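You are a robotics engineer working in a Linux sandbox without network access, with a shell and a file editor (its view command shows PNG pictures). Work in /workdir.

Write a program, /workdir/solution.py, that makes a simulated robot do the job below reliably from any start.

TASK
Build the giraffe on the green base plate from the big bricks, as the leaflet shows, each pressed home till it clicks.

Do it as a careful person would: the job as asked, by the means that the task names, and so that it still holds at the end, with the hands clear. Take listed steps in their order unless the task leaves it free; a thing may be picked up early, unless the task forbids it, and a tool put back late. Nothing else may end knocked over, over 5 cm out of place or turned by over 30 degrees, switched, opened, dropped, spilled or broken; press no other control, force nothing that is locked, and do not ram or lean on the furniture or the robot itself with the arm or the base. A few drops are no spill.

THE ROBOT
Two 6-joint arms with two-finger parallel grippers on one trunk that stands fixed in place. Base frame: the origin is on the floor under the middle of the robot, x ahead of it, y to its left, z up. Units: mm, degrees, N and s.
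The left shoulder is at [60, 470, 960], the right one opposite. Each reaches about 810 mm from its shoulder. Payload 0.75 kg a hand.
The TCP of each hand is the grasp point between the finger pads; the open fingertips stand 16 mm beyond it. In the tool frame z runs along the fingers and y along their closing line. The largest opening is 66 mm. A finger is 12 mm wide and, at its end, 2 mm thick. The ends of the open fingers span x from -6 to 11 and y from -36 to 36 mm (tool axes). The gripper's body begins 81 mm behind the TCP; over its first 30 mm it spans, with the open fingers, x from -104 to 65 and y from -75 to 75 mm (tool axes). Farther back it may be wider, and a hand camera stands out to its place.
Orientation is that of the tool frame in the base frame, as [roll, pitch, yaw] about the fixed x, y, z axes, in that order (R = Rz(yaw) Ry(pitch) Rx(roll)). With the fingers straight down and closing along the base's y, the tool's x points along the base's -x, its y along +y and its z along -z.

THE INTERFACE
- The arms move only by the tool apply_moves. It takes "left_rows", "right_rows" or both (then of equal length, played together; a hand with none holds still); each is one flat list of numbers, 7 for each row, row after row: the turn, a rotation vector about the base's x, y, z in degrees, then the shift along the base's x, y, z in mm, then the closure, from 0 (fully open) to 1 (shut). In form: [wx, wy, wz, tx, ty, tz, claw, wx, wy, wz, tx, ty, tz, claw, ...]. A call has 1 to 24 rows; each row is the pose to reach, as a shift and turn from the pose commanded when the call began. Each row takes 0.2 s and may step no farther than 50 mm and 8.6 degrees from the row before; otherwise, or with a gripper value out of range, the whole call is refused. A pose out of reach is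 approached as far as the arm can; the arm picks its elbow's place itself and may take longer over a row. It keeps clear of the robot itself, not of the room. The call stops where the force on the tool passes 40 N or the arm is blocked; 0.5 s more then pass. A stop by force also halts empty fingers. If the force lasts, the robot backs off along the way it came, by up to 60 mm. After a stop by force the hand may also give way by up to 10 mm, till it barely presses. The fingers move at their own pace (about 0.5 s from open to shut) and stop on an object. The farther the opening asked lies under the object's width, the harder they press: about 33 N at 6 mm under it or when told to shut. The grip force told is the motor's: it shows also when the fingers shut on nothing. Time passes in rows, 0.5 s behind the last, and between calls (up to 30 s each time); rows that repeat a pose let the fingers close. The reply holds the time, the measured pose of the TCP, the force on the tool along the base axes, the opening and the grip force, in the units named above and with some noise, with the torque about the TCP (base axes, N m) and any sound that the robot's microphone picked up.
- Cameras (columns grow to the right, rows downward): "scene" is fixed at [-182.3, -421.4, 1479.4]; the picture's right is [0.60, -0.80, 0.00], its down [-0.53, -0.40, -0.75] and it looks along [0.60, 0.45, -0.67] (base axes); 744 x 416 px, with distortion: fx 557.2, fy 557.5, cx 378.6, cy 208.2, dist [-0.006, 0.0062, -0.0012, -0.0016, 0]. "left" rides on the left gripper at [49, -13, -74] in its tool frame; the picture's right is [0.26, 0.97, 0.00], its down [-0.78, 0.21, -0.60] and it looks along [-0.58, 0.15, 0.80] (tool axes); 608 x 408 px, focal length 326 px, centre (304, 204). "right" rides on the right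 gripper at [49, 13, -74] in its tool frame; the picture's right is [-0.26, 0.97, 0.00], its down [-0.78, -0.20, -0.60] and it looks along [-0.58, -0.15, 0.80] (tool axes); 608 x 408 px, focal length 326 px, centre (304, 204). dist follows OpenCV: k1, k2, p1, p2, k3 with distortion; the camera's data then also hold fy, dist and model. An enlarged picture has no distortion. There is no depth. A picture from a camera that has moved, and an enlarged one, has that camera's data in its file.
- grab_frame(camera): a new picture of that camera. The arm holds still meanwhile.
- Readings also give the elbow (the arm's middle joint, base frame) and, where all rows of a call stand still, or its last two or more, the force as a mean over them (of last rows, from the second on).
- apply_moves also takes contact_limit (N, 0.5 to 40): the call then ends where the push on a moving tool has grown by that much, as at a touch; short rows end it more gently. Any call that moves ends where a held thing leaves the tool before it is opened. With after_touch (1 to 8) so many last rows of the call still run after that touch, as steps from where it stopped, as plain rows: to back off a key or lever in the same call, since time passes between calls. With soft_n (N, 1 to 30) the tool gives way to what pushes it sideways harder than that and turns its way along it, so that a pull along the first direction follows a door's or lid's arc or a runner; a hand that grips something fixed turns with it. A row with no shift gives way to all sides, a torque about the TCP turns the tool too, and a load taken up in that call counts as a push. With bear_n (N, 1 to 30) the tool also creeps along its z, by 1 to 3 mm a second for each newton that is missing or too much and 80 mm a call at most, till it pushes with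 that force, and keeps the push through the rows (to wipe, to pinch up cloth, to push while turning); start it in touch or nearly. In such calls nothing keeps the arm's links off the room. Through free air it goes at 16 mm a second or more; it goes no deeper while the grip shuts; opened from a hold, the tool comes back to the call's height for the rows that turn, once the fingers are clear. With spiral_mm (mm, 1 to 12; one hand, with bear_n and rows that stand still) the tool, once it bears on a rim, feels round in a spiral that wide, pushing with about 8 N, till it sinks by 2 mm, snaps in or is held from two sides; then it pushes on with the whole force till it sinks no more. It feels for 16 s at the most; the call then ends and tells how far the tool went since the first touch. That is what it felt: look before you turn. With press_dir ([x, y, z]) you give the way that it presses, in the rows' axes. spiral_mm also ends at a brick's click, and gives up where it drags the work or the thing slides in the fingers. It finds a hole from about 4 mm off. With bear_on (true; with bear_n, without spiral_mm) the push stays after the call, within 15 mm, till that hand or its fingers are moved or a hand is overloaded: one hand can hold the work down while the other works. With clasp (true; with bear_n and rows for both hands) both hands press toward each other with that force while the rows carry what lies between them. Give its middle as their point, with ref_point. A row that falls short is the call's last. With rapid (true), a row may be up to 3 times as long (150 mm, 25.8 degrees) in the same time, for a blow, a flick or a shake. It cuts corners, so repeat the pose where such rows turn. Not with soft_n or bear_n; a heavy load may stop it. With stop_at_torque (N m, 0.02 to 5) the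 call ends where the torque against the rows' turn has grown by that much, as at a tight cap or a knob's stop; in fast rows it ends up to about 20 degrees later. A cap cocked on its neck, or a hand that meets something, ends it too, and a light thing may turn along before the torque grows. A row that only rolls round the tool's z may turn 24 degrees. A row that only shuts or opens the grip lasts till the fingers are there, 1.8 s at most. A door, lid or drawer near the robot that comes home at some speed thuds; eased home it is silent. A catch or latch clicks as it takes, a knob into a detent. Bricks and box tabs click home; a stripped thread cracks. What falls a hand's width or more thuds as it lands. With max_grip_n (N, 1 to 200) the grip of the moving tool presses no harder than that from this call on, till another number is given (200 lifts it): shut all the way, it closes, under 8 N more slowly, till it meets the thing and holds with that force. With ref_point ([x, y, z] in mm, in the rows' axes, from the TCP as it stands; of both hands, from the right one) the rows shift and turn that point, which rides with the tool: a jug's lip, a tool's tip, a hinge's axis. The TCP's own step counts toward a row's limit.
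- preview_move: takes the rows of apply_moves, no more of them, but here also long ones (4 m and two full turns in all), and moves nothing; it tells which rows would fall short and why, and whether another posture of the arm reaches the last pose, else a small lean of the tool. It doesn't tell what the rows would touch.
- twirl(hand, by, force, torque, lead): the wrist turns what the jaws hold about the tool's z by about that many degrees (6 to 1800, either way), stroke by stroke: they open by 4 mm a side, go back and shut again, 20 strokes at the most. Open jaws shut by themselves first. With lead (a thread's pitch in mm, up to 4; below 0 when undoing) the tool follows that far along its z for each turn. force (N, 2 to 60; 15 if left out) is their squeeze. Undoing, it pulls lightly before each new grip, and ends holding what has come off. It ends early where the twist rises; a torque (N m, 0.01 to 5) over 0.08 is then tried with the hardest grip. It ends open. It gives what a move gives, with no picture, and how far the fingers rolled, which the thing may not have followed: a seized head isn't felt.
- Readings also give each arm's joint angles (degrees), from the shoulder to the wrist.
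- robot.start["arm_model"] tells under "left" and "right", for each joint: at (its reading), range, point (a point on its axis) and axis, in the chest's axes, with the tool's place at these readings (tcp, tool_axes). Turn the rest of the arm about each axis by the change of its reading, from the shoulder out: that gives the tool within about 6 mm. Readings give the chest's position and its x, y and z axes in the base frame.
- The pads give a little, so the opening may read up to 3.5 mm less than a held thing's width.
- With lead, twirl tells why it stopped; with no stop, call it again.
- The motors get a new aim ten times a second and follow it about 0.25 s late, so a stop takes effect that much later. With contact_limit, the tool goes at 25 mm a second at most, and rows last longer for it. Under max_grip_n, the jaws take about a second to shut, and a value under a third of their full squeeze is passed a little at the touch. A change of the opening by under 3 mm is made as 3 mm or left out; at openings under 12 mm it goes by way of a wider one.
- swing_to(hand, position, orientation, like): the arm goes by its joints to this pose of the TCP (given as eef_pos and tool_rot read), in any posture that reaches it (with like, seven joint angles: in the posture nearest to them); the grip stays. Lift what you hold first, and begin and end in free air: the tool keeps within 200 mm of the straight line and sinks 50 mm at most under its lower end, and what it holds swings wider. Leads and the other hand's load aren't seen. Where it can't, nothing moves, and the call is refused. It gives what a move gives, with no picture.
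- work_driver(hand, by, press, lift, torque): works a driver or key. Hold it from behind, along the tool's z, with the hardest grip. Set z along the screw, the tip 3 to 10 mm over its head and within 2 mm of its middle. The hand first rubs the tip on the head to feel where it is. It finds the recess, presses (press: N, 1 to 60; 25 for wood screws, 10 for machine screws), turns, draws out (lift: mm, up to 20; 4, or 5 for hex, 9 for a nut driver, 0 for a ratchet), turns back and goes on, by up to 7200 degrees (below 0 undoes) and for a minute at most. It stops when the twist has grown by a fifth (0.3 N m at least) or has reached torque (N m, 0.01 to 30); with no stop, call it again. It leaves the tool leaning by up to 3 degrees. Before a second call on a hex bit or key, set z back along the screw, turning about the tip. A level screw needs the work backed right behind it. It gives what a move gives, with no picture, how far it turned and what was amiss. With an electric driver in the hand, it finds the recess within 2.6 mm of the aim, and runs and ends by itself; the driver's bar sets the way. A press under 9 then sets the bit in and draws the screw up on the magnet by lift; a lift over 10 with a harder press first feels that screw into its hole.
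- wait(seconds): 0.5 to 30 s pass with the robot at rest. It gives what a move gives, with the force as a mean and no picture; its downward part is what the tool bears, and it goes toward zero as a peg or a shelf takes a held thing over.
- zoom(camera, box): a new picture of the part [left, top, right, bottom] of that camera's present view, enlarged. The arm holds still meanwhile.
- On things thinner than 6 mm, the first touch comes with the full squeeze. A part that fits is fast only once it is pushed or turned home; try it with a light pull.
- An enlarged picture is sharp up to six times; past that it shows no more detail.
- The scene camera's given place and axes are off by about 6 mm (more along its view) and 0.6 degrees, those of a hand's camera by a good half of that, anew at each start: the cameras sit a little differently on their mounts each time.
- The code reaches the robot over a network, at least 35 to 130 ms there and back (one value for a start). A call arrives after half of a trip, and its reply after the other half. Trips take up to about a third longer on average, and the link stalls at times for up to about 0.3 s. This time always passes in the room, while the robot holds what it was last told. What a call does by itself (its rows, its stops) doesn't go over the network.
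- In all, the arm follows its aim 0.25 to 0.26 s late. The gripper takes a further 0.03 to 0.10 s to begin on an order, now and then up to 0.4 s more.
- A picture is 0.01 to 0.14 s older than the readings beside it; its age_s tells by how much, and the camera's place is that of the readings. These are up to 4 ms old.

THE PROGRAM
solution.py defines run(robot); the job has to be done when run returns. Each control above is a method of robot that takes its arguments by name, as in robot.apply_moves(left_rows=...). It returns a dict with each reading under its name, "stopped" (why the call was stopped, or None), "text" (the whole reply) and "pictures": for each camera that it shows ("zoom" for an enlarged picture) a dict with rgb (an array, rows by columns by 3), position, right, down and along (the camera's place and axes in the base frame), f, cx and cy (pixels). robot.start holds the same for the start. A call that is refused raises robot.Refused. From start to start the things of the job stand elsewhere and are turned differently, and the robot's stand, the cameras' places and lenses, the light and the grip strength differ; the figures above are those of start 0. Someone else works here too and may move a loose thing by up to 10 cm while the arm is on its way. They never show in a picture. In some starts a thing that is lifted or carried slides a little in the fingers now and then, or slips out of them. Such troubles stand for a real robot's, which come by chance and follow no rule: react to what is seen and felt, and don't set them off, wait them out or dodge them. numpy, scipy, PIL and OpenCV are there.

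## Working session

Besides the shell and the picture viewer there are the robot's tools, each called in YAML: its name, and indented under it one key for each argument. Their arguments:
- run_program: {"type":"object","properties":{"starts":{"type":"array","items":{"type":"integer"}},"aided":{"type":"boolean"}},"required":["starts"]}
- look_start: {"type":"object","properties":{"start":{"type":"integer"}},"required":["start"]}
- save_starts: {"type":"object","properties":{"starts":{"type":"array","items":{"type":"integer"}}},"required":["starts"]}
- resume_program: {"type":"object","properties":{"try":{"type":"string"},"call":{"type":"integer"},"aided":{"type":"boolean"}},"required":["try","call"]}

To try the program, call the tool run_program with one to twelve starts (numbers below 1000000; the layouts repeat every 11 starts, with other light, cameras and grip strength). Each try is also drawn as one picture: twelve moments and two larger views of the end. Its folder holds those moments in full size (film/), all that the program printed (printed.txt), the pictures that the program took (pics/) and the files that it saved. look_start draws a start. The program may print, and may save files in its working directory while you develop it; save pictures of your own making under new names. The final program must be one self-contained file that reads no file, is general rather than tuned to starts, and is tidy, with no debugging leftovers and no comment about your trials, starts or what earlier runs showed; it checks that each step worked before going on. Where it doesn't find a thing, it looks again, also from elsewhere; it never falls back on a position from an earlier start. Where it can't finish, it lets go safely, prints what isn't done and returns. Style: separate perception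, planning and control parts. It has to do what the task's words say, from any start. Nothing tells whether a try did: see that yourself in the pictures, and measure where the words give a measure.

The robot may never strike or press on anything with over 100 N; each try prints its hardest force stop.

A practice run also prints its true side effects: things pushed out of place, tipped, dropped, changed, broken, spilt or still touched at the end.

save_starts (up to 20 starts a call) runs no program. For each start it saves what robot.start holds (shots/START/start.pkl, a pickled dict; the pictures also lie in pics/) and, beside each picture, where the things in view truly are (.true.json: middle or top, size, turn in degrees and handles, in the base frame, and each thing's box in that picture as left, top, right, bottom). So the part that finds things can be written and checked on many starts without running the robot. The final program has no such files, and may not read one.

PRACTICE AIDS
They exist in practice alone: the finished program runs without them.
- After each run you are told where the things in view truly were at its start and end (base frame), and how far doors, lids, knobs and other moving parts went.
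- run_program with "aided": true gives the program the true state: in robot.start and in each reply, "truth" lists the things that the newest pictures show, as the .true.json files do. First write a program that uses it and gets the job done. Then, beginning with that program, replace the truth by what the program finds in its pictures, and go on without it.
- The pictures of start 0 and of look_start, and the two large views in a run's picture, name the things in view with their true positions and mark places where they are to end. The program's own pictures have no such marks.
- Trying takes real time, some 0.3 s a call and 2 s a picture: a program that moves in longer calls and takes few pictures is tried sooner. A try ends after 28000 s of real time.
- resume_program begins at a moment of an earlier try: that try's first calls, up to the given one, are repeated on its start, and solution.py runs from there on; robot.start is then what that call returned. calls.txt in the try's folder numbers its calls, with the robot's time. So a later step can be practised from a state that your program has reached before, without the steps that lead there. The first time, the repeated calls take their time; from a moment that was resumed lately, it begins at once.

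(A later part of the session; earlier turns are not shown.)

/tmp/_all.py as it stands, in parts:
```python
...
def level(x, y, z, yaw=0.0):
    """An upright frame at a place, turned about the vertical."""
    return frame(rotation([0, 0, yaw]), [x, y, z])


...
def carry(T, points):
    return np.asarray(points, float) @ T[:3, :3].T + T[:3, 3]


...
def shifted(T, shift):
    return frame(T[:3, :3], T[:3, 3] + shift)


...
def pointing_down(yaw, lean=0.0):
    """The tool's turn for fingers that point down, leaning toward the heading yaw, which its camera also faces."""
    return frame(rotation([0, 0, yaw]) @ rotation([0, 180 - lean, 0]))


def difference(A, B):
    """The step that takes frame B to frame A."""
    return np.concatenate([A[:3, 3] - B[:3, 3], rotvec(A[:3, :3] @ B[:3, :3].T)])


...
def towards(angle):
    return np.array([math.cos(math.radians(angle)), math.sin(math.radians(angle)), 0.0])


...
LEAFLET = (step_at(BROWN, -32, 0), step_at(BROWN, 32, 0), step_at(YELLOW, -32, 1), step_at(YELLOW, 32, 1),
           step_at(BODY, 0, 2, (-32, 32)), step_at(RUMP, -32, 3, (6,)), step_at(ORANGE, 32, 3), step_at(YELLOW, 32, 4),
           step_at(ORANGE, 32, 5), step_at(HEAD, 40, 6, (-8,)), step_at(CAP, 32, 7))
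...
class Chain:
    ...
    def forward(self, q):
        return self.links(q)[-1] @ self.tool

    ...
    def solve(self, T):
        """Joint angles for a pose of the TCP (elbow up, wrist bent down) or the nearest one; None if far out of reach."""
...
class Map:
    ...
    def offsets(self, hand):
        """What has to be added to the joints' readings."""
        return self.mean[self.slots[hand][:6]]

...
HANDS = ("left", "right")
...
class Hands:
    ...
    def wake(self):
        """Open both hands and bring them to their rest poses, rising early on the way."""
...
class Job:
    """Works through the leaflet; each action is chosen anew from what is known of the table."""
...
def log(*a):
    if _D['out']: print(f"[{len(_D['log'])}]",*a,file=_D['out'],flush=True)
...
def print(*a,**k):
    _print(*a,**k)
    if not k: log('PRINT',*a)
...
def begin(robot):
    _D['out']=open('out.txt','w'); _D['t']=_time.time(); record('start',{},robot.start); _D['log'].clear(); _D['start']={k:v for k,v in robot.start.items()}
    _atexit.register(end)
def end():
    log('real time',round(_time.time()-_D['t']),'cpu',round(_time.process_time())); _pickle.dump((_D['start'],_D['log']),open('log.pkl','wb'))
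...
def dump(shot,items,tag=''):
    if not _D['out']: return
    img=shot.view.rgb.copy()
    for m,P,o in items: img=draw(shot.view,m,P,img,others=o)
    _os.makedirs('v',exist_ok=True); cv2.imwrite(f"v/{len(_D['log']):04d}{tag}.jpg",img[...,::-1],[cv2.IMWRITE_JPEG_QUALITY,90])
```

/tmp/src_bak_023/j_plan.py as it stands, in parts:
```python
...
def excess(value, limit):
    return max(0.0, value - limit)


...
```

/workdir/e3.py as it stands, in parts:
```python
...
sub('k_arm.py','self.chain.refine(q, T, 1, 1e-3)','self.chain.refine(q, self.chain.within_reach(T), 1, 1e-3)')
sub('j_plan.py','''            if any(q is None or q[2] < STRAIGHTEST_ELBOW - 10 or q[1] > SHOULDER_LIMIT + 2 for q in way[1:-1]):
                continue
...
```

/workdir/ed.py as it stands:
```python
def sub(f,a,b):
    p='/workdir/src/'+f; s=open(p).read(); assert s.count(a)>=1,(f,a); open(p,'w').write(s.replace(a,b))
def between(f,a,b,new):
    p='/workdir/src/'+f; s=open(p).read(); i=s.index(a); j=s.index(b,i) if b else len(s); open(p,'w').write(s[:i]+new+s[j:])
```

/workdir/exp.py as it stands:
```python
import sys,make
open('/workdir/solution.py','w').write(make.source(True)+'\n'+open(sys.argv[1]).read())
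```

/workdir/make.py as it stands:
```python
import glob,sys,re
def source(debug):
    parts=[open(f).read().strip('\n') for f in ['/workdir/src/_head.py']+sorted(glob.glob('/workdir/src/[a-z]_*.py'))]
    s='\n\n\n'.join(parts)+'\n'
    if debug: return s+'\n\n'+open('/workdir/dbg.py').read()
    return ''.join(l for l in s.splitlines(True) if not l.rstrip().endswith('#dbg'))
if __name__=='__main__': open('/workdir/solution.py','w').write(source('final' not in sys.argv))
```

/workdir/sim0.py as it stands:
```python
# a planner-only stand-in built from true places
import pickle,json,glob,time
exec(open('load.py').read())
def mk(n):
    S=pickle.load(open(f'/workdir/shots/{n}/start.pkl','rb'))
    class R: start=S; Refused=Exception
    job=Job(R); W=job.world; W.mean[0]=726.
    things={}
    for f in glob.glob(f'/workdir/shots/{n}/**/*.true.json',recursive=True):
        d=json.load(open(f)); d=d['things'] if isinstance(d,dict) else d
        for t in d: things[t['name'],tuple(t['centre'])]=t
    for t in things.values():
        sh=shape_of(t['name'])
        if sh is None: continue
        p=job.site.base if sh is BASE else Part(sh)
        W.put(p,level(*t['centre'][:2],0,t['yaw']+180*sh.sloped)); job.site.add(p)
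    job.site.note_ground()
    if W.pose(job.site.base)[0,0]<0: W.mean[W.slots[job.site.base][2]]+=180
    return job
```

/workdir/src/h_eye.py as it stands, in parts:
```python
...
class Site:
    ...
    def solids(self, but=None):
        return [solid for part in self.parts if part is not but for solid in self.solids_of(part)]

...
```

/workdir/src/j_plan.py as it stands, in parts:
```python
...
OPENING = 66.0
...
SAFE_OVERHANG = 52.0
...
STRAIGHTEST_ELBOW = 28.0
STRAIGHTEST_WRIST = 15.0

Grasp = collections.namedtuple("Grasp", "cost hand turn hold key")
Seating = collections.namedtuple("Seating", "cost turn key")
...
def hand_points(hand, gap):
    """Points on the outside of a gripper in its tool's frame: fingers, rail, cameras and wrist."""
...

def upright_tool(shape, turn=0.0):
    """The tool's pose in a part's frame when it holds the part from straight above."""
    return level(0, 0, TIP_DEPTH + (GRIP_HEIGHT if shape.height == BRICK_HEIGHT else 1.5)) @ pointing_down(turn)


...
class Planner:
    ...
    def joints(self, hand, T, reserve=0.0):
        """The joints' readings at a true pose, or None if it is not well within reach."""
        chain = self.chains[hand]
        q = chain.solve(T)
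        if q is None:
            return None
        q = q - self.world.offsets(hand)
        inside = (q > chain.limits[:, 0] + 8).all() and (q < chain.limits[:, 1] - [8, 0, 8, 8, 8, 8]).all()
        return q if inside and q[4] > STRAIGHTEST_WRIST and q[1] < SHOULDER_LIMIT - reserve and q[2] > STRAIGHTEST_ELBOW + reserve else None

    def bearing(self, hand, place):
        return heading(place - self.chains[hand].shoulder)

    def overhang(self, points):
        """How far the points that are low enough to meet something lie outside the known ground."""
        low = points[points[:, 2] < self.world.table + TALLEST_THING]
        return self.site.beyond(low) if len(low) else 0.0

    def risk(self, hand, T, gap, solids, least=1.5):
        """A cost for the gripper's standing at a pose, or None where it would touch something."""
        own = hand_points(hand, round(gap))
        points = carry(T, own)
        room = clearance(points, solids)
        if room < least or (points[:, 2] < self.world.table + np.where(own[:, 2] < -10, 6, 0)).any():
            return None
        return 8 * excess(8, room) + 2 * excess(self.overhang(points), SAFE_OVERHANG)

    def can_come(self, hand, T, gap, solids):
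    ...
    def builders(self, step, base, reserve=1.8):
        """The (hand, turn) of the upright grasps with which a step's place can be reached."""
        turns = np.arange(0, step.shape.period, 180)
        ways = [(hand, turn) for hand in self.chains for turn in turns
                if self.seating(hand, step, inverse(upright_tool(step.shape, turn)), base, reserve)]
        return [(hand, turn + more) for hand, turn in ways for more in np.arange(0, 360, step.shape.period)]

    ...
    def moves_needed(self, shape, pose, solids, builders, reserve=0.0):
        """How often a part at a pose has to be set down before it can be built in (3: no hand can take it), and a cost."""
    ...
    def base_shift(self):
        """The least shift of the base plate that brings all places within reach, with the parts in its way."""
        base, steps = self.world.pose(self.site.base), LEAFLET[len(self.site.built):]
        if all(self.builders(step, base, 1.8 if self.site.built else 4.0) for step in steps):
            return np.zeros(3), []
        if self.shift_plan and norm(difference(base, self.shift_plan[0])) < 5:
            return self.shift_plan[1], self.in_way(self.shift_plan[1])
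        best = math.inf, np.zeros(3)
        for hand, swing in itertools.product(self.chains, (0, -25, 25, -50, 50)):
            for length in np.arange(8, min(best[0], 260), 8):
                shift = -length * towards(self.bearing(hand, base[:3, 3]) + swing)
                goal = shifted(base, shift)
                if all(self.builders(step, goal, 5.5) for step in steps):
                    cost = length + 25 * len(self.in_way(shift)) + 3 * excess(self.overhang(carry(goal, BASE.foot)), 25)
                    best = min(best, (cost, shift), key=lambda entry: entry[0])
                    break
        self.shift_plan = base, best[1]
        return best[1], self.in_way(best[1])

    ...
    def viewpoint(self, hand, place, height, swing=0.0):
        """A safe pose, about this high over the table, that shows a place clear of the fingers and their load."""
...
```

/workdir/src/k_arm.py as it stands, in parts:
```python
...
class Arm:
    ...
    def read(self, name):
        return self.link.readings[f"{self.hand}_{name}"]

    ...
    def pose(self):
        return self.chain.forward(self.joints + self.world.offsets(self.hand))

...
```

```bash
cd /workdir && grep -v "route" runs/027_start33/out.txt | cut -c1-220 | sed 's/^\[[0-9]*\] //' | head -120
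```

```text
left y -60 yaw 0 z 740 ....B [73. 57. 59. -0. 64. 73.]
left y -60 yaw 0 z 790 .....B [75. 51. 61. -0. 68. 75.]
left y -60 yaw 45 z 740 ....B [ 73.  57.  59.  -0.  64. 118.]
left y -60 yaw 45 z 790 ....B [ 73.  52.  59.  -0.  69. 118.]
left y -60 yaw 90 z 740 ...B [ 71.  59.  56.  -0.  65. 161.]
left y -60 yaw 90 z 790 ....B [ 73.  52.  59.  -0.  69. 163.]
left y -60 yaw 135 z 740 JJJB [  71.   59.   56.   -0.   65. -154.]
left y -60 yaw 135 z 790 JJJJB [  73.   52.   59.   -0.   69. -152.]
left y -60 yaw 180 z 740 JJJJJB [  75.   56.   62.   -0.   63. -105.]
left y -60 yaw 180 z 790 JJJJJJ [  75.   51.   61.   -0.   68. -105.]
left y -60 yaw -45 z 740 ....B [73. 57. 59. -0. 64. 28.]
left y -60 yaw -45 z 790 ....B [73. 52. 59. -0. 69. 28.]
left y -60 yaw -90 z 740 ...B [ 71.  59.  56.  -0.  65. -19.]
left y -60 yaw -90 z 790 ....B [ 73.  52.  59.  -0.  69. -17.]
left y -60 yaw -135 z 740 ...B [ 71.  59.  56.  -0.  65. -64.]
left y -60 yaw -135 z 790 ....B [ 73.  52.  59.  -0.  69. -62.]
left y 10 yaw 0 z 740 ...B [69. 46. 82. -0. 52. 69.]
left y 10 yaw 0 z 790 .....B [73. 38. 86. -0. 56. 73.]
left y 10 yaw 45 z 740 ...B [ 69.  46.  82.  -0.  52. 114.]
left y 10 yaw 45 z 790 ....B [ 71.  39.  84.  -0.  57. 116.]
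every row is in reach
left y 10 yaw 90 z 740 ...B [ 69.  46.  82.  -0.  52. 159.]
every row is in reach
left hand would fall short: row 3 (row 3: the arm would meet the robot's body; short by 24.0 mm and 4.0 degrees; no clear posture reaches the last pose from here; it does with the tool turned by [0.0, 30.0, 0.0] degr
left y 10 yaw 90 z 790 ....B [ 71.  39.  84.  -0.  57. 161.]
left y 10 yaw 135 z 740 JJJB [  69.   46.   82.   -0.   52. -156.]
left y 10 yaw 135 z 790 JJJJB [  71.   39.   84.   -0.   57. -154.]
left y 10 yaw 180 z 740 JJJJJB [  73.   44.   86.   -0.   50. -107.]
left y 10 yaw 180 z 790 JJJJJJ [  73.   38.   86.   -0.   56. -107.]
left y 10 yaw -45 z 740 ....B [71. 45. 84. -0. 51. 26.]
left y 10 yaw -45 z 790 ....B [71. 39. 84. -0. 57. 26.]
left y 10 yaw -90 z 740 ...B [ 69.  46.  82.  -0.  52. -21.]
left y 10 yaw -90 z 790 ....B [ 71.  39.  84.  -0.  57. -19.]
left y 10 yaw -135 z 740 ...B [ 69.  46.  82.  -0.  52. -66.]
left y 10 yaw -135 z 790 ....B [ 71.  39.  84.  -0.  57. -64.]
left y 80 yaw 0 z 740 ...B [ 65.  37. 101.  -0.  42.  65.]
left y 80 yaw 0 z 790 .....B [ 70.  29. 105.  -0.  47.  70.]
left y 80 yaw 45 z 740 ...B [ 65.  37. 101.  -0.  42. 110.]
left y 80 yaw 45 z 790 ....B [ 68.  30. 103.  -0.  48. 113.]
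left y 80 yaw 90 z 740 ...B [ 65.  37. 101.  -0.  42. 155.]
left y 80 yaw 90 z 790 ....B [ 68.  30. 103.  -0.  48. 158.]
left y 80 yaw 135 z 740 JJJB [  65.   37.  101.   -0.   42. -160.]
left y 80 yaw 135 z 790 JJJJB [  68.   30.  103.   -0.   48. -157.]
left y 80 yaw 180 z 740 JJJJJB [  70.   35.  105.   -0.   40. -110.]
left y 80 yaw 180 z 790 JJJJJB [  70.   29.  105.   -0.   47. -110.]
left y 80 yaw -45 z 740 ....B [ 68.  36. 103.  -0.  41.  23.]
left y 80 yaw -45 z 790 ....B [ 68.  30. 103.  -0.  48.  23.]
left y 80 yaw -90 z 740 ...B [ 65.  37. 101.  -0.  42. -25.]
left y 80 yaw -90 z 790 ....B [ 68.  30. 103.  -0.  48. -22.]
left y 80 yaw -135 z 740 ...B [ 65.  37. 101.  -0.  42. -70.]
left y 80 yaw -135 z 790 ....B [ 68.  30. 103.  -0.  48. -67.]
left y 150 yaw 0 z 740 ...B [ 61.  30. 117.  -0.  34.  61.]
left y 150 yaw 0 z 790 .....B [ 66.  20. 121.  -0.  39.  66.]
left y 150 yaw 45 z 740 ....B [ 63.  29. 119.  -0.  32. 108.]
left y 150 yaw 45 z 790 ....B [ 63.  21. 119.  -0.  40. 108.]
left y 150 yaw 90 z 740 ...B [ 61.  30. 117.  -0.  34. 151.]
left y 150 yaw 90 z 790 ....B [ 63.  21. 119.  -0.  40. 153.]
left y 150 yaw 135 z 740 JJJB [  61.   30.  117.   -0.   34. -164.]
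left y 150 yaw 135 z 790 JJJJB [  63.   21.  119.   -0.   40. -162.]
left y 150 yaw 180 z 740 JJJJB [  63.   29.  119.   -0.   32. -117.]
left y 150 yaw 180 z 790 JJJJJB [  66.   20.  121.   -0.   39. -114.]
left y 150 yaw -45 z 740 ....B [ 63.  29. 119.  -0.  32.  18.]
left y 150 yaw -45 z 790 ....B [ 63.  21. 119.  -0.  40.  18.]
left y 150 yaw -90 z 740 ...B [ 61.  30. 117.  -0.  34. -29.]
left y 150 yaw -90 z 790 ....B [ 63.  21. 119.  -0.  40. -27.]
left y 150 yaw -135 z 740 ...B [ 61.  30. 117.  -0.  34. -74.]
left y 150 yaw -135 z 790 ....B [ 63.  21. 119.  -0.  40. -72.]
left y 220 yaw 0 z 740 ...B [ 54.  24. 130.  -0.  26.  54.]
left y 220 yaw 0 z 790 .....B [ 61.  12. 134.  -0.  33.  61.]
left y 220 yaw 45 z 740 ...B [ 54.  24. 130.  -0.  26.  99.]
left y 220 yaw 45 z 790 ....B [ 57.  14. 132.  -0.  34. 102.]
left y 220 yaw 90 z 740 ...B [ 54.  24. 130.  -0.  26. 144.]
left y 220 yaw 90 z 790 ....B [ 57.  14. 132.  -0.  34. 147.]
left y 220 yaw 135 z 740 JJJB [  54.   24.  130.   -0.   26. -171.]
left y 220 yaw 135 z 790 JJJJB [  57.   14.  132.   -0.   34. -168.]
left y 220 yaw 180 z 740 JJJJB [  57.   23.  132.   -0.   25. -123.]
left y 220 yaw 180 z 790 JJJJJB [  61.   12.  134.   -0.   33. -119.]
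left y 220 yaw -45 z 740 ....B [ 57.  23. 132.  -0.  25.  12.]
left y 220 yaw -45 z 790 ....B [ 57.  14. 132.  -0.  34.  12.]
left y 220 yaw -90 z 740 ...B [ 54.  24. 130.  -0.  26. -36.]
left y 220 yaw -90 z 790 ....B [ 57.  14. 132.  -0.  34. -33.]
left y 220 yaw -135 z 740 ...B [ 54.  24. 130.  -0.  26. -81.]
left y 220 yaw -135 z 790 ....B [ 57.  14. 132.  -0.  34. -78.]
right y 10 yaw 0 z 740 ...B [69. 46. 82.  0. 52. 69.]
right y 10 yaw 0 z 790 .....B [73. 38. 86.  0. 56. 73.]
right y 10 yaw 45 z 740 ...B [ 69.  46.  82.   0.  52. 114.]
right y 10 yaw 45 z 790 ....B [ 71.  39.  84.   0.  57. 116.]
every row is in reach
right y 10 yaw 90 z 740 ...B [ 69.  46.  82.   0.  52. 159.]
every row is in reach
right hand would fall short: row 3 (row 3: the arm would meet the robot's body; short by 25.0 mm and 4.0 degrees; no clear posture reaches the last pose from here; it does with the tool turned by [0.0, 30.0, 0.0] deg
right y 10 yaw 90 z 790 ....B [ 71.  39.  84.   0.  57. 161.]
right y 10 yaw 135 z 740 JJJB [  69.   46.   82.    0.   52. -156.]
right y 10 yaw 135 z 790 JJJJB [  71.   39.   84.    0.   57. -154.]
right y 10 yaw 180 z 740 JJJJJB [  73.   44.   86.    0.   50. -107.]
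right y 10 yaw 180 z 790 JJJJJJ [  73.   38.   86.    0.   56. -107.]
right y 10 yaw -45 z 740 ....B [71. 45. 84.  0. 51. 26.]
right y 10 yaw -45 z 790 ....B [71. 39. 84.  0. 57. 26.]
right y 10 yaw -90 z 740 ...B [ 69.  46.  82.   0.  52. -21.]
right y 10 yaw -90 z 790 ....B [ 71.  39.  84.   0.  57. -19.]
right y 10 yaw -135 z 740 ...B [ 69.  46.  82.   0.  52. -66.]
right y 10 yaw -135 z 790 ....B [ 71.  39.  84.   0.  57. -64.]
real time 72 cpu 2
real time 72 cpu 2
```

```bash
cd /workdir && cat > x_body.py <<'E'
def run(robot):
    begin(robot)
    job=Job(robot); H=job.hands
    H.world.mean[0]=730.
    H.wake()
    hand='left'; arm=H.arms[hand]; out=[]
    def body(T):
        q=arm.chain.solve(T)
        vias=[arm.chain.forward(arm.joints+(q-arm.joints)*s) for s in (0.33,0.66,1.0)]
        rows=[float(v) for V in vias for st in [difference(V,arm.aim)] for v in (*st[3:],*st[:3],0.5)]
        return 'body' in robot.preview_move(**{hand+'_rows':rows})['text']
    for y in (60,330):
      for yaw,lean in ((0,0),(-90,0),(-45,0),(-140,0),(-90,30),(0,15)):
        if y>100 and (yaw,lean) not in((0,0),(-90,0)): continue
        res=[]
        for z in (700,725,750,775,800,830,860,900,950):
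            lo,hi=100,330
            while hi-lo>2:
                x=(lo+hi)/2
                if body(level(x,y,z)@pointing_down(yaw,lean)): lo=x
                else: hi=x
            res.append(round(hi)); out.append((y,yaw,lean,z,hi))
        log(y,yaw,lean,res)
    _pickle.dump(out,open('body.pkl','wb'))
    end()
E
python exp.py x_body.py
```

```text
(no output)
```

run_program:
  starts: [35]
  aided: true

```text
start 35: the program ran to its end; ended at 30 s after 510 calls; force stops 0; side effects: none; picture: runs/028_start35/film.png
truly, at the start (base frame, mm): green base plate middle [406.0, 101.0, 735.0], turned 126.0 degrees; brown two-by-two brick middle [453.0, 344.0, 742.0], turned -89.0 degrees; brown two-by-two brick middle [387.0, -23.0, 742.0], turned -51.0 degrees; yellow two-by-two brick middle [556.0, -47.0, 742.0], turned 111.0 degrees; yellow two-by-two brick middle [563.0, 134.0, 742.0], turned -88.0 degrees; yellow two-by-six brick middle [547.0, 280.0, 742.0], turned 118.0 degrees; orange two-by-two sloped brick middle [408.0, -85.0, 742.0], turned -82.0 degrees; orange two-by-two brick middle [366.0, 246.0, 742.0], turned -70.0 degrees; yellow two-by-two brick middle [572.0, -114.0, 742.0], turned 66.0 degrees; orange two-by-two brick middle [424.0, -138.0, 742.0], turned 75.0 degrees; yellow two-by-three brick middle [533.0, 17.0, 742.0], turned 45.0 degrees; brown two-by-two building plate middle [459.0, 242.0, 735.0], turned 119.0 degrees; electric cross screwdriver middle [418.0, 439.0, 889.0], turned 0.0 degrees; way bar (green end pushed in: it drives in; red: o middle [418.0, 434.0, 838.0], slid to 5.0 (shut -5.0, open 5.0); cross screwdriver middle [501.0, 440.0, 831.0], turned 0.0 degrees; electric cross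 screwdriver shaft middle [418.0, 440.0, 785.0], turned to -0.0 degrees (shut 0.0, open 360.0)
truly, at the end (base frame, mm): green base plate middle [406.0, 101.0, 735.0], turned 126.0 degrees; brown two-by-two brick middle [453.0, 344.0, 742.0], turned -89.0 degrees; brown two-by-two brick middle [387.0, -23.0, 742.0], turned -51.0 degrees; yellow two-by-two brick middle [556.0, -47.0, 742.0], turned 111.0 degrees; yellow two-by-two brick middle [563.0, 134.0, 742.0], turned -88.0 degrees; yellow two-by-six brick middle [547.0, 280.0, 742.0], turned 118.0 degrees; orange two-by-two sloped brick middle [408.0, -85.0, 742.0], turned -82.0 degrees; orange two-by-two brick middle [366.0, 246.0, 742.0], turned -70.0 degrees; yellow two-by-two brick middle [572.0, -114.0, 742.0], turned 66.0 degrees; orange two-by-two brick middle [424.0, -138.0, 742.0], turned 75.0 degrees; yellow two-by-three brick middle [533.0, 17.0, 742.0], turned 45.0 degrees; brown two-by-two building plate middle [459.0, 242.0, 735.0], turned 119.0 degrees; electric cross screwdriver middle [418.0, 439.0, 889.0], turned 0.0 degrees; way bar (green end pushed in: it drives in; red: o middle [418.0, 434.0, 838.0], slid to 5.0 (shut -5.0, open 5.0); cross screwdriver middle [501.0, 440.0, 831.0], turned 0.0 degrees; electric cross screwdriver shaft middle [418.0, 440.0, 785.0], turned to -0.0 degrees (shut 0.0, open 360.0)
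truly, parts that move: way bar (green end pushed in: it drives in; red: o slides from -5 (shut) to 5 (open) mm: 5 at the start, 5 to 5 on the way, 5 at the end; electric cross screwdriver shaft turns from 0 (shut) to 360 (open) degrees: -0 at the start, -0 to -0 on the way, -0 at the end
```

```bash
cd /workdir && cat runs/028_start35/out.txt | cut -c1-200
```

```text
[6] 60 0 0 [242, 242, 242, 204, 195, 188, 102, 102, 102]
[6] 60 -90 0 [253, 253, 253, 237, 233, 220, 102, 102, 102]
[6] 60 -45 0 [242, 242, 240, 238, 229, 215, 102, 102, 102]
[6] 60 -140 0 [276, 272, 240, 237, 229, 211, 102, 102, 102]
[6] 60 -90 30 [253, 253, 253, 251, 237, 224, 102, 102, 102]
[6] 60 0 15 [256, 262, 260, 255, 210, 192, 102, 102, 102]
[6] 330 0 0 [242, 242, 242, 204, 195, 190, 136, 102, 102]
[6] 330 -90 0 [253, 253, 253, 238, 233, 220, 102, 102, 102]
[6] real time 46 cpu 2
[6] real time 46 cpu 2
```

```bash
cd /workdir && python - <<'E'
from ed import *
sub('j_plan.py','''STRAIGHTEST_WRIST = 15.0
''','''STRAIGHTEST_WRIST = 15.0
STAND_EDGE = np.array([178.0, 890.0])
''')
sub('j_plan.py','''def upright_tool(shape''','''def stand_room(points):
    """How far some points stay ahead of the robot's own stand, or so high that aims which press down still pass over it."""
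    return (points[:, [0, 2]] - STAND_EDGE).max(1).min()


def upright_tool(shape''')
sub('j_plan.py','''        if q is None:
            return None
        q = q - self.world.offsets(hand)
''','''        if q is None or stand_room(carry(T, hand_points(hand, OPENING))) < 6 * reserve - 15:
            return None
        q = q - self.world.offsets(hand)
''')
sub('j_plan.py','''        return 8 * excess(8, room) + 2 * excess(self.overhang(points), SAFE_OVERHANG)
''','''        return 8 * excess(8, room) + 3 * excess(20, stand_room(points)) + 2 * excess(self.overhang(points), SAFE_OVERHANG)
''')
sub('j_plan.py','''        for hand, swing in itertools.product(self.chains, (0, -25, 25, -50, 50)):
            for length in np.arange(8, min(best[0], 260), 8):
                shift = -length * towards(self.bearing(hand, base[:3, 3]) + swing)
''','''        inward = [self.bearing(hand, base[:3, 3]) + swing for hand in self.chains for swing in (180, 155, 205, 130, 230)]
        for direction in inward + [0]:
            for length in np.arange(8, min(best[0], 260), 8):
                shift = length * towards(direction)
''')
E
python make.py; cat > t49.py <<'E'
exec(open('sim0.py').read())
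for n in range(11):
    t=time.time(); job=mk(n); W=job.world; site=job.site; P=job.planner
    base=W.pose(site.base); sh,way=P.base_shift(); goal=shifted(base,sh)
    out=[]
    for p in site.loose:
        st=next(s for s in LEAFLET if s.shape is p.shape)
        m,c=P.moves_needed(p.shape,W.pose(p),site.solids(but=p),P.builders(st,goal))
        out.append(f"{m}/{c:.0f}")
    views=sum(P.viewpoint(h,W.pose(p)[:3,3],130) is not None for h in HANDS for p in site.parts)
    print(n,base[:2,3],sh[:2].round(),len(way),' '.join(out),views,round(time.time()-t),flush=True)
E
timeout 280 python t49.py; mv src /tmp/src_new; cp -r /tmp/src_bak_026 src; timeout 280 python t49.py; rm -r src; mv /tmp/src_new src
```

```text
0 [291.   4.] [0. 0.] 0 0/0 0/0 1/24 0/0 0/3 0/0 0/0 0/15 0/0 0/0 0/38 17 0
1 [294.  68.] [0. 0.] 0 0/0 0/15 0/0 0/0 0/0 1/15 0/0 0/8 2/0 2/34 0/15 20 0
2 [406. 101.] [0. 0.] 0 0/4 1/56 2/24 1/15 0/14 1/24 0/14 2/32 2/12 1/34 0/0 13 0
3 [423.  33.] [-10.  12.] 0 0/0 0/0 2/15 1/15 0/0 1/31 0/0 2/42 2/8 1/32 0/0 15 0
4 [440. 115.] [0. 0.] 0 0/0 0/7 2/82 0/0 0/14 1/24 0/0 2/14 1/24 0/0 0/15 13 0
5 [520. -41.] [-61. -20.] 1 2/17 0/0 0/0 2/0 2/50 0/0 0/10 0/16 0/0 0/14 2/0 14 1
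6 [402. 198.] [0. 0.] 0 0/15 1/24 0/0 1/24 0/0 1/15 0/0 1/55 2/117 0/5 0/17 13 0
7 [459.  70.] [0. 0.] 0 0/0 1/25 2/24 0/0 0/14 2/0 0/0 2/41 0/0 0/0 0/18 14 0
8 [450. 157.] [0. 0.] 0 0/0 0/0 1/40 0/0 0/0 3/0 0/0 2/15 2/6 3/0 0/11 11 0
9 [457.  28.] [-27.  30.] 0 0/12 0/0 2/0 0/0 0/14 2/31 0/17 2/32 2/17 2/48 0/0 16 0
10 [440.  30.] [-21.  24.] 0 0/13 0/0 2/24 0/0 0/5 1/32 0/0 2/15 1/32 1/63 0/5 17 0
0 [291.   4.] [0. 0.] 0 0/0 0/0 1/24 0/0 0/3 0/0 0/0 0/15 0/0 0/0 0/17 18 0
1 [294.  68.] [0. 0.] 0 0/0 0/15 0/0 0/0 0/0 1/15 0/0 0/8 2/0 2/34 0/15 20 0
2 [406. 101.] [0. 0.] 0 0/4 1/56 2/24 1/15 0/14 1/24 0/14 2/32 2/12 1/34 0/0 13 0
3 [423.  33.] [-10.  12.] 0 0/0 0/0 2/15 1/15 0/0 1/31 0/0 2/42 2/8 1/32 0/0 15 0
4 [440. 115.] [0. 0.] 0 0/0 0/7 2/82 0/0 0/14 1/24 0/0 2/14 1/24 0/0 0/15 13 0
5 [520. -41.] [-61. -20.] 1 2/17 0/0 0/0 2/0 2/50 0/0 0/10 0/16 0/0 0/14 2/0 14 1
6 [402. 198.] [0. 0.] 0 0/15 1/24 0/0 1/24 0/0 1/15 0/0 1/55 2/117 0/5 0/17 13 0
7 [459.  70.] [0. 0.] 0 0/0 1/25 2/24 0/0 0/14 2/0 0/0 2/41 0/0 0/0 0/18 14 0
8 [450. 157.] [0. 0.] 0 0/0 0/0 1/40 0/0 0/0 3/0 0/0 2/15 2/6 3/0 0/11 11 0
9 [457.  28.] [-27.  30.] 0 0/12 0/0 2/0 0/0 0/14 2/31 0/17 2/32 2/17 2/48 0/0 16 0
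10 [440.  30.] [-21.  24.] 0 0/13 0/0 2/24 0/0 0/5 1/32 0/0 2/15 1/32 1/63 0/5 17 0
```

```bash
cd /workdir && echo "STAND_EDGE[0]=196.0" > x_stand.py && python exp.py x_stand.py
```

```text
(no output)
```

run_program:
  starts: [33,34,44]
  aided: true

```text
start 33: the program ran to its end; ended at 686 s after 511 calls; force stops 0; side effects: none; picture: runs/029_start33/film.png
truly, at the start (base frame, mm): green base plate middle [291.0, 4.0, 735.0], turned 171.0 degrees; brown two-by-two brick middle [409.0, 267.0, 742.0], turned -54.0 degrees; brown two-by-two brick middle [429.0, -48.0, 742.0], turned -115.0 degrees; yellow two-by-two brick middle [512.0, -45.0, 742.0], turned 98.0 degrees; yellow two-by-two brick middle [293.0, 111.0, 742.0], turned -122.0 degrees; yellow two-by-six brick middle [506.0, 256.0, 742.0], turned 76.0 degrees; orange two-by-two sloped brick middle [286.0, -103.0, 742.0], turned -68.0 degrees; orange two-by-two brick middle [411.0, 152.0, 742.0], turned -65.0 degrees; yellow two-by-two brick middle [491.0, -198.0, 742.0], turned 54.0 degrees; orange two-by-two brick middle [312.0, -170.0, 742.0], turned 69.0 degrees; yellow two-by-three brick middle [419.0, 31.0, 742.0], turned -167.0 degrees; brown two-by-two building plate middle [253.0, 265.0, 735.0], turned 81.0 degrees; electric cross screwdriver middle [368.0, 389.0, 889.0], turned 0.0 degrees; way bar (green end pushed in: it drives in; red: o middle [368.0, 384.0, 838.0], slid to 5.0 (shut -5.0, open 5.0); cross screwdriver middle [451.0, 390.0, 831.0], turned 0.0 degrees; electric cross screwdriver shaft middle [368.0, 390.0, 785.0], turned to -0.0 degrees (shut 0.0, open 360.0)
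truly, at the end (base frame, mm): green base plate middle [303.0, 26.0, 735.0], turned 170.0 degrees; brown two-by-two brick middle [272.0, 32.0, 748.0], turned -100.0 degrees; brown two-by-two brick middle [335.0, 20.0, 748.0], turned -100.0 degrees; yellow two-by-two brick middle [335.0, 21.0, 825.0], turned 170.0 degrees; yellow two-by-two brick middle [272.0, 32.0, 767.0], turned 170.0 degrees; yellow two-by-six brick middle [303.0, 26.0, 787.0], turned 170.0 degrees; orange two-by-two sloped brick middle [272.0, 32.0, 806.0], turned 170.0 degrees; orange two-by-two brick middle [335.0, 20.0, 806.0], turned -100.0 degrees; yellow two-by-two brick middle [335.0, 20.0, 767.0], turned -10.0 degrees; orange two-by-two brick middle [335.0, 21.0, 844.0], turned 80.0 degrees; yellow two-by-three brick middle [343.0, 19.0, 863.0], turned 170.0 degrees; brown two-by-two building plate middle [335.0, 21.0, 876.0], turned 80.0 degrees; electric cross screwdriver middle [368.0, 389.0, 889.0], turned 0.0 degrees; way bar (green end pushed in: it drives in; red: o middle [368.0, 384.0, 838.0], slid to 5.0 (shut -5.0, open 5.0); cross screwdriver middle [451.0, 390.0, 831.0], turned 0.0 degrees; electric cross screwdriver shaft middle [368.0, 390.0, 785.0], turned to -0.0 degrees (shut 0.0, open 360.0)
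truly, parts that move: way bar (green end pushed in: it drives in; red: o slides from -5 (shut) to 5 (open) mm: 5 at the start, 5 to 5 on the way, 5 at the end; electric cross screwdriver shaft turns from 0 (shut) to 360 (open) degrees: -0 at the start, -0 to -0 on the way, -0 at the end
The giraffe is built.

start 34: the program ran to its end; ended at 695 s after 500 calls; force stops 0; side effects: none; picture: runs/029_start34/film.png
truly, at the start (base frame, mm): green base plate middle [294.0, 68.0, 735.0], turned 32.0 degrees; brown two-by-two brick middle [479.0, 140.0, 742.0], turned -58.0 degrees; brown two-by-two brick middle [344.0, -156.0, 742.0], turned -91.0 degrees; yellow two-by-two brick middle [463.0, -109.0, 742.0], turned 77.0 degrees; yellow two-by-two brick middle [402.0, 213.0, 742.0], turned -99.0 degrees; yellow two-by-six brick middle [461.0, 239.0, 742.0], turned 84.0 degrees; orange two-by-two sloped brick middle [440.0, 8.0, 742.0], turned -69.0 degrees; orange two-by-two brick middle [413.0, 138.0, 742.0], turned -101.0 degrees; yellow two-by-two brick middle [494.0, -204.0, 742.0], turned 111.0 degrees; orange two-by-two brick middle [525.0, -120.0, 742.0], turned 76.0 degrees; yellow two-by-three brick middle [525.0, -38.0, 742.0], turned 108.0 degrees; brown two-by-two building plate middle [398.0, 277.0, 735.0], turned 55.0 degrees; electric cross screwdriver middle [368.0, 389.0, 889.0], turned 0.0 degrees; way bar (green end pushed in: it drives in; red: o middle [368.0, 384.0, 838.0], slid to 5.0 (shut -5.0, open 5.0); cross screwdriver middle [451.0, 390.0, 831.0], turned 0.0 degrees; electric cross screwdriver shaft middle [368.0, 390.0, 785.0], turned to -0.0 degrees (shut 0.0, open 360.0)
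truly, at the end (base frame, mm): green base plate middle [305.0, 70.0, 735.0], turned 32.0 degrees; brown two-by-two brick middle [278.0, 53.0, 748.0], turned -148.0 degrees; yellow two-by-two brick middle [278.0, 53.0, 767.0], turned -58.0 degrees; yellow two-by-six brick middle [305.0, 70.0, 787.0], turned -148.0 degrees; orange two-by-two sloped brick middle [278.0, 54.0, 806.0], turned -148.0 degrees; orange two-by-two brick middle [332.0, 87.0, 806.0], turned -58.0 degrees; yellow two-by-two brick middle [332.0, 87.0, 825.0], turned 32.0 degrees; orange two-by-two brick middle [332.0, 87.0, 844.0], turned -58.0 degrees; yellow two-by-three brick middle [339.0, 92.0, 863.0], turned -148.0 degrees; brown two-by-two building plate middle [332.0, 88.0, 876.0], turned -148.0 degrees; electric cross screwdriver middle [368.0, 389.0, 889.0], turned 0.0 degrees; way bar (green end pushed in: it drives in; red: o middle [368.0, 384.0, 838.0], slid to 5.0 (shut -5.0, open 5.0); cross screwdriver middle [451.0, 390.0, 831.0], turned 0.0 degrees; electric cross screwdriver shaft middle [368.0, 390.0, 785.0], turned to -0.0 degrees (shut 0.0, open 360.0); tool block middle [410.0, 390.0, 765.0], turned 0.0 degrees; flower badge middle [260.0, 485.0, 736.0], turned -90.0 degrees
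truly, parts that move: way bar (green end pushed in: it drives in; red: o slides from -5 (shut) to 5 (open) mm: 5 at the start, 5 to 5 on the way, 5 at the end; electric cross screwdriver shaft turns from 0 (shut) to 360 (open) degrees: -0 at the start, -0 to -0 on the way, -0 at the end
The giraffe is built.

start 44: the program ran to its end; ended at 724 s after 555 calls; force stops 0; side effects: none; picture: runs/029_start44/film.png
truly, at the start (base frame, mm): green base plate middle [291.0, 4.0, 735.0], turned 171.0 degrees; brown two-by-two brick middle [409.0, 267.0, 742.0], turned -54.0 degrees; brown two-by-two brick middle [429.0, -48.0, 742.0], turned -115.0 degrees; yellow two-by-two brick middle [512.0, -45.0, 742.0], turned 98.0 degrees; yellow two-by-two brick middle [293.0, 111.0, 742.0], turned -122.0 degrees; yellow two-by-six brick middle [506.0, 256.0, 742.0], turned 76.0 degrees; orange two-by-two sloped brick middle [286.0, -103.0, 742.0], turned -68.0 degrees; orange two-by-two brick middle [411.0, 152.0, 742.0], turned -65.0 degrees; yellow two-by-two brick middle [491.0, -198.0, 742.0], turned 54.0 degrees; orange two-by-two brick middle [312.0, -170.0, 742.0], turned 69.0 degrees; yellow two-by-three brick middle [419.0, 31.0, 742.0], turned -167.0 degrees; brown two-by-two building plate middle [253.0, 265.0, 735.0], turned 81.0 degrees; electric cross screwdriver middle [368.0, 389.0, 889.0], turned 0.0 degrees; way bar (green end pushed in: it drives in; red: o middle [368.0, 384.0, 838.0], slid to 5.0 (shut -5.0, open 5.0); cross screwdriver middle [451.0, 390.0, 831.0], turned 0.0 degrees; electric cross screwdriver shaft middle [368.0, 390.0, 785.0], turned to -0.0 degrees (shut 0.0, open 360.0)
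truly, at the end (base frame, mm): green base plate middle [299.0, -2.0, 735.0], turned 171.0 degrees; brown two-by-two brick middle [267.0, 3.0, 748.0], turned -99.0 degrees; brown two-by-two brick middle [330.0, -7.0, 748.0], turned -99.0 degrees; yellow two-by-two brick middle [330.0, -6.0, 825.0], turned 171.0 degrees; yellow two-by-two brick middle [267.0, 3.0, 767.0], turned -99.0 degrees; yellow two-by-six brick middle [299.0, -2.0, 787.0], turned 171.0 degrees; orange two-by-two sloped brick middle [267.0, 4.0, 806.0], turned 171.0 degrees; orange two-by-two brick middle [330.0, -6.0, 806.0], turned -99.0 degrees; yellow two-by-two brick middle [330.0, -7.0, 767.0], turned -9.0 degrees; orange two-by-two brick middle [330.0, -6.0, 844.0], turned 81.0 degrees; yellow two-by-three brick middle [338.0, -7.0, 863.0], turned 171.0 degrees; brown two-by-two building plate middle [330.0, -6.0, 876.0], turned 81.0 degrees; electric cross screwdriver middle [368.0, 389.0, 889.0], turned 0.0 degrees; cross screwdriver middle [451.0, 390.0, 831.0], turned 0.0 degrees; tool block middle [410.0, 390.0, 765.0], turned 0.0 degrees; flower badge middle [260.0, 485.0, 736.0], turned -90.0 degrees
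truly, parts that move: way bar (green end pushed in: it drives in; red: o slides from -5 (shut) to 5 (open) mm: 5 at the start, 5 to 5 on the way, 5 at the end; electric cross screwdriver shaft turns from 0 (shut) to 360 (open) degrees: -0 at the start, -0 to -0 on the way, -0 at the end
The giraffe is built.
```

```bash
cd /workdir && for s in 33 34 44; do echo == $s; grep -E "PICK|SET DOWN|Step|Not fin|RAKE|raked|table|SEARCH" runs/029_start$s/out.txt | cut -c1-170; done
```

```text
== 33
[76] SEARCH ['green base plate'] left [329.9  23.5   0. ]
[88] table 727.8684751059351 [('left', array([ 1.11,  0.57, -0.47, -3.24, -0.31,  0.06])), ('right', array([ 1.03,  0.52, -0.45, -2.22, -0.43, -3.92]))] Counter()
[91] RAKE green base plate left [345.49  25.18 749.39] [16.  0.  0.] lean 0
[95]   raked [13.77  2.55 -1.36  0.46  0.12  0.06] [-4.0, 5.7, 1.8]
[108] PICK yellow 2x2 brick left [292.68 111.18] cost 9 lean 0 
[115] SET DOWN yellow 2x2 brick [298.26 139.96   0.  ] 0 lean 0
[125] RAKE green base plate left [315.61  55.26 750.26] [48.  0.  0.] lean 0
[129]   raked [41.1  -3.96  0.04 -0.27  0.14 -0.51] [-6.3, 4.6, 8.8]
[135] PICK brown 2x2 brick left [409.08 268.18] cost 0 lean 0 
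[159] PICK brown 2x2 brick right [428.33 -47.53] cost 0 lean 0 
[207] PICK yellow 2x2 brick left [298.25 141.06] cost 0 lean 0 
[233] PICK yellow 2x2 brick right [ 491.37 -197.5 ] cost 14 lean 0 
[267] PICK yellow 2x6 brick left [507.62 256.58] cost 3 lean 0 
[294] PICK orange sloped brick right [ 286.48 -102.48] cost 31 lean 0 
[317] PICK orange 2x2 brick left [411.49 153.77] cost 0 lean 0 
[348] PICK yellow 2x2 brick right [512.39 -43.83] cost 24 lean 24 
[360] SET DOWN yellow 2x2 brick [466.26 -88.04   0.  ] 0 lean 24
[367] PICK yellow 2x2 brick right [465.65 -87.14] cost 0 lean 0 
[397] PICK orange 2x2 brick right [ 313.27 -169.63] cost 0 lean 0 
[427] PICK yellow 2x3 brick left [419.82  31.62] cost 0 lean 0 
[483] PICK brown 2x2 plate left [253.49 266.4 ] cost 90 lean 0 
== 34
[74] SEARCH ['green base plate'] left [330.   23.5   0. ]
[87] table 724.1758449712669 [('left', array([-0.65,  0.47,  0.09, -0.12, -0.41,  4.44])), ('right', array([-1.04,  0.37,  0.51, -0.23, -2.3 , -2.16]))] Counter()
[90] RAKE green base plate left [357.72  67.02 748.95] [16.  0.  0.] lean 0
[94]   raked [11.9  -0.83  0.24  0.37  0.35 -0.3 ] [-4.0, 4.5, 3.5]
[100] PICK brown 2x2 brick left [481.62 144.36] cost 0 lean 0 
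[122] PICK brown 2x2 brick right [ 350.3  -152.93] cost 15 lean 0 
[131] SET DOWN brown 2x2 brick [338.43 -29.93   0.  ] 0 lean 1
[138] PICK brown 2x2 brick left [340.43 -28.6 ] cost 0 lean 0 
[171] PICK yellow 2x2 brick left [406.11 216.41] cost 0 lean 0 
[201] PICK yellow 2x2 brick right [ 474.44 -116.44] cost 0 lean 0 
[211] SET DOWN yellow 2x2 brick [374.43  -5.93   0.  ] 0 lean 0
[218] PICK yellow 2x2 brick left [375.28  -4.87] cost 0 lean 0 
[244] PICK yellow 2x6 brick left [465.09 243.63] cost 0 lean 0 
[271] PICK orange sloped brick left [447.97  12.75] cost 15 lean 15 
[278] SET DOWN orange sloped brick [446.43  66.07   0.  ] 0 lean 14
[285] PICK orange sloped brick left [446.1   66.34] cost 0 lean 0 
[308] PICK orange 2x2 brick left [418.65 142.18] cost 0 lean 0 
[335] PICK yellow 2x2 brick right [ 503.53 -212.24] cost 7 lean 0 
[344] SET DOWN yellow 2x2 brick [374.43  -5.93   0.  ] 0 lean 1
[351] PICK yellow 2x2 brick left [377.75  -4.86] cost 0 lean 0 
[378] PICK orange 2x2 brick right [ 536.4  -128.87] cost 0 lean 0 
[390] SET DOWN orange 2x2 brick [374.43  -5.93   0.  ] 0 lean 1
[398] PICK orange 2x2 brick left [374.98  -6.47] cost 0 lean 0 
[404] PICK orange 2x2 brick left [369.05   0.69] cost 0 lean 0 
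[425] PICK yellow 2x3 brick right [533.69 -31.66] cost 34 lean 24 
[436] SET DOWN yellow 2x3 brick [446.43  54.07   0.  ] 0 lean 24
[443] PICK yellow 2x3 brick left [447.93  53.79] cost 0 lean 0 
[473] PICK brown 2x2 plate left [401.95 281.07] cost 11 lean 0 
== 44
[71] SEARCH ['green base plate'] left [330.1   23.51   0.  ]
[83] table 726.759423433275 [('left', array([ 1.2 ,  0.49, -0.11, -3.39, -0.62, -0.04])), ('right', array([ 0.89,  0.55, -0.35, -2.01, -0.45, -4.05]))] Counter()
[86] RAKE green base plate left [345.28  25.27 749.32] [16.  0.  0.] lean 0
[90]   raked [10.1  -2.23 -0.01 -0.02  0.25 -0.11] [-5.4, 5.4, 4.9]
[96] PICK brown 2x2 brick left [408.85 268.02] cost 0 lean 0 
[122] PICK brown 2x2 brick right [428.12 -47.64] cost 0 lean 0 
[167] PICK yellow 2x2 brick left [292.79 111.61] cost 0 lean 0 
[198] PICK yellow 2x2 brick right [ 491.25 -197.26] cost 14 lean 0 
[225] PICK yellow 2x6 brick left [507.24 256.49] cost 3 lean 0 
[254] PICK orange sloped brick right [ 286.21 -102.4 ] cost 32 lean 0 
[276] PICK orange 2x2 brick left [411.54 153.29] cost 0 lean 0 
[319] PICK yellow 2x2 brick right [512.21 -43.5 ] cost 24 lean 24 
[329] SET DOWN yellow 2x2 brick [472.04 -87.79   0.  ] 0 lean 24
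[336] PICK yellow 2x2 brick right [472.79 -87.65] cost 0 lean 0 
[382] PICK orange 2x2 brick right [ 313.15 -169.53] cost 0 lean 0 
[474] PICK yellow 2x3 brick left [419.66  31.67] cost 0 lean 0 
[526] PICK brown 2x2 plate left [253.41 266.26] cost 90 lean 0 
```

```bash
cd /workdir && awk -F'[][]' '$2>=382 && $2<=474' runs/029_start44/out.txt | grep -E "off |SEAT|CAUGHT|landed|push|BUILT|THUMB|inspect|!!" | cut -c1-150; awk -F'[][]' '$2>=398 && $2<=406' runs/029_start34/out.txt | cut -c1-150
```

```text
[382]   inspect 0.84 [ 0.13 -0.08 -0.35] -0.24
[382] BUILT yellow 2x2 brick 1
[389] SEAT orange 2x2 brick right 90.0
[391]   off [-0.81  2.71 19.2   0.41  0.75  0.21]
[397]    landed [-0.91 -1.02 -0.69  0.04  0.66 -0.16] [-3.7, -4.3, 0.8]
[398]   off [-1.08  0.53  3.55  0.52 -0.24 -0.37]
[406]    landed [-0.82 -0.83 -0.89 -0.37 -0.24 -0.04] [-2.9, -6.7, 3.3]
[407]   off [-0.76  0.69  3.55 -0.28  0.17  0.07]
[411]    landed [-0.77  0.1  -0.93  0.18  0.08  0.03] [-0.3, 0.7, 4.1]
[412]   off [-0.24  1.11  3.56  0.17  0.09  0.06]
[420]    landed [ 0.83  1.08 -1.05  0.19 -0.03 -0.03] [-3.3, -3.6, 4.1]
[421]   off [ 2.47 -1.    3.52  0.14 -0.02  0.4 ]
[425]    landed [ 0.91 -0.21 -0.72 -0.19 -0.09 -0.04] [-1.0, -2.1, 7.3]
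[426]   off [ 0.21 -1.14  3.54 -0.33  0.06 -0.14]
[433]    landed [ 0.64 -0.34 -1.   -0.04 -0.03  0.01] [-4.2, -3.1, 2.3]
[434]   off [-0.45 -0.87  3.46  0.06 -0.08 -0.  ]
[434]   CAUGHT after 6
[435]    push 5 [332.88  -7.05 833.51] [-2.2, -2.8, 8.0] 8
[436]    push 10 [332.97  -7.03 833.47] [-1.5, -2.0, 13.5] 8
[437]    push 15 [332.99  -7.11 833.37] [-2.6, -0.6, 17.7] 8
[438]    push 20 [333.11  -7.11 833.28] [2.0, 4.7, 23.4] 8
[439]    push 24 [333.11  -7.11 833.28] [-0.4, 0.9, 27.0] 8
[440]    push 28 [333.21  -7.11 833.18] [1.3, 3.1, 32.2] 8
[442]   off [-0.36 -0.99  3.3   0.34 -0.5   0.19]
[455]    landed [ 0.86 -0.17 -0.99  0.02  0.35 -0.14] [-4.3, -4.9, 3.2]
[456]   off [ 1.33 -0.77  3.42  0.43  0.23  0.15]
[466]    landed [-0.39  0.12 -1.08  0.04 -0.24  0.03] [-2.5, -5.2, 2.9]
[467]   off [-0.15  0.33  3.14 -0.3  -0.2   0.03]
[467]   CAUGHT after 8
[468]    push 5 [331.3   -7.89 832.38] [-0.3, -1.2, 6.7] 8
[469]    !! None ['heard: click']
[469]    push 10 [331.23  -8.4  829.37] [-1.1, -3.3, 9.5] 9
[470]    push 15 [331.23  -8.4  829.37] [-0.4, -0.8, 14.5] 9
[474]   inspect 0.84 [ 0.24  0.21 -0.5 ] -0.45
[474] BUILT orange 2x2 brick 1
[398] PICK orange 2x2 brick left [374.98  -6.47] cost 0 lean 0 
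[398]   route right 7.0
[399]   route left 0.0
[402]   offset? 4 [0.75 0.77 0.77] 0.0
[402]   tracked orange 2x2 brick True 0.82 1.2 [ 369.03    0.38 -153.17] err [9.03 2.38] 0.8
[402]   route left 0.0
[404]   offset? 4 [0.77 0.78 0.78] 0.0
[404]   tracked orange 2x2 brick True 0.82 0.3 [ 369.05    0.69 -153.15] err [9.05 2.69] 0.8
[404] PICK orange 2x2 brick left [369.05   0.69] cost 0 lean 0 
[404]   route left 0.0
[406]   offset? 4 [0.77 0.78 0.82] 0.0
[406]   tracked orange 2x2 brick True 0.78 0.5 [ 369.08    1.01 -153.08] err [9.08 3.01] 0.9
```

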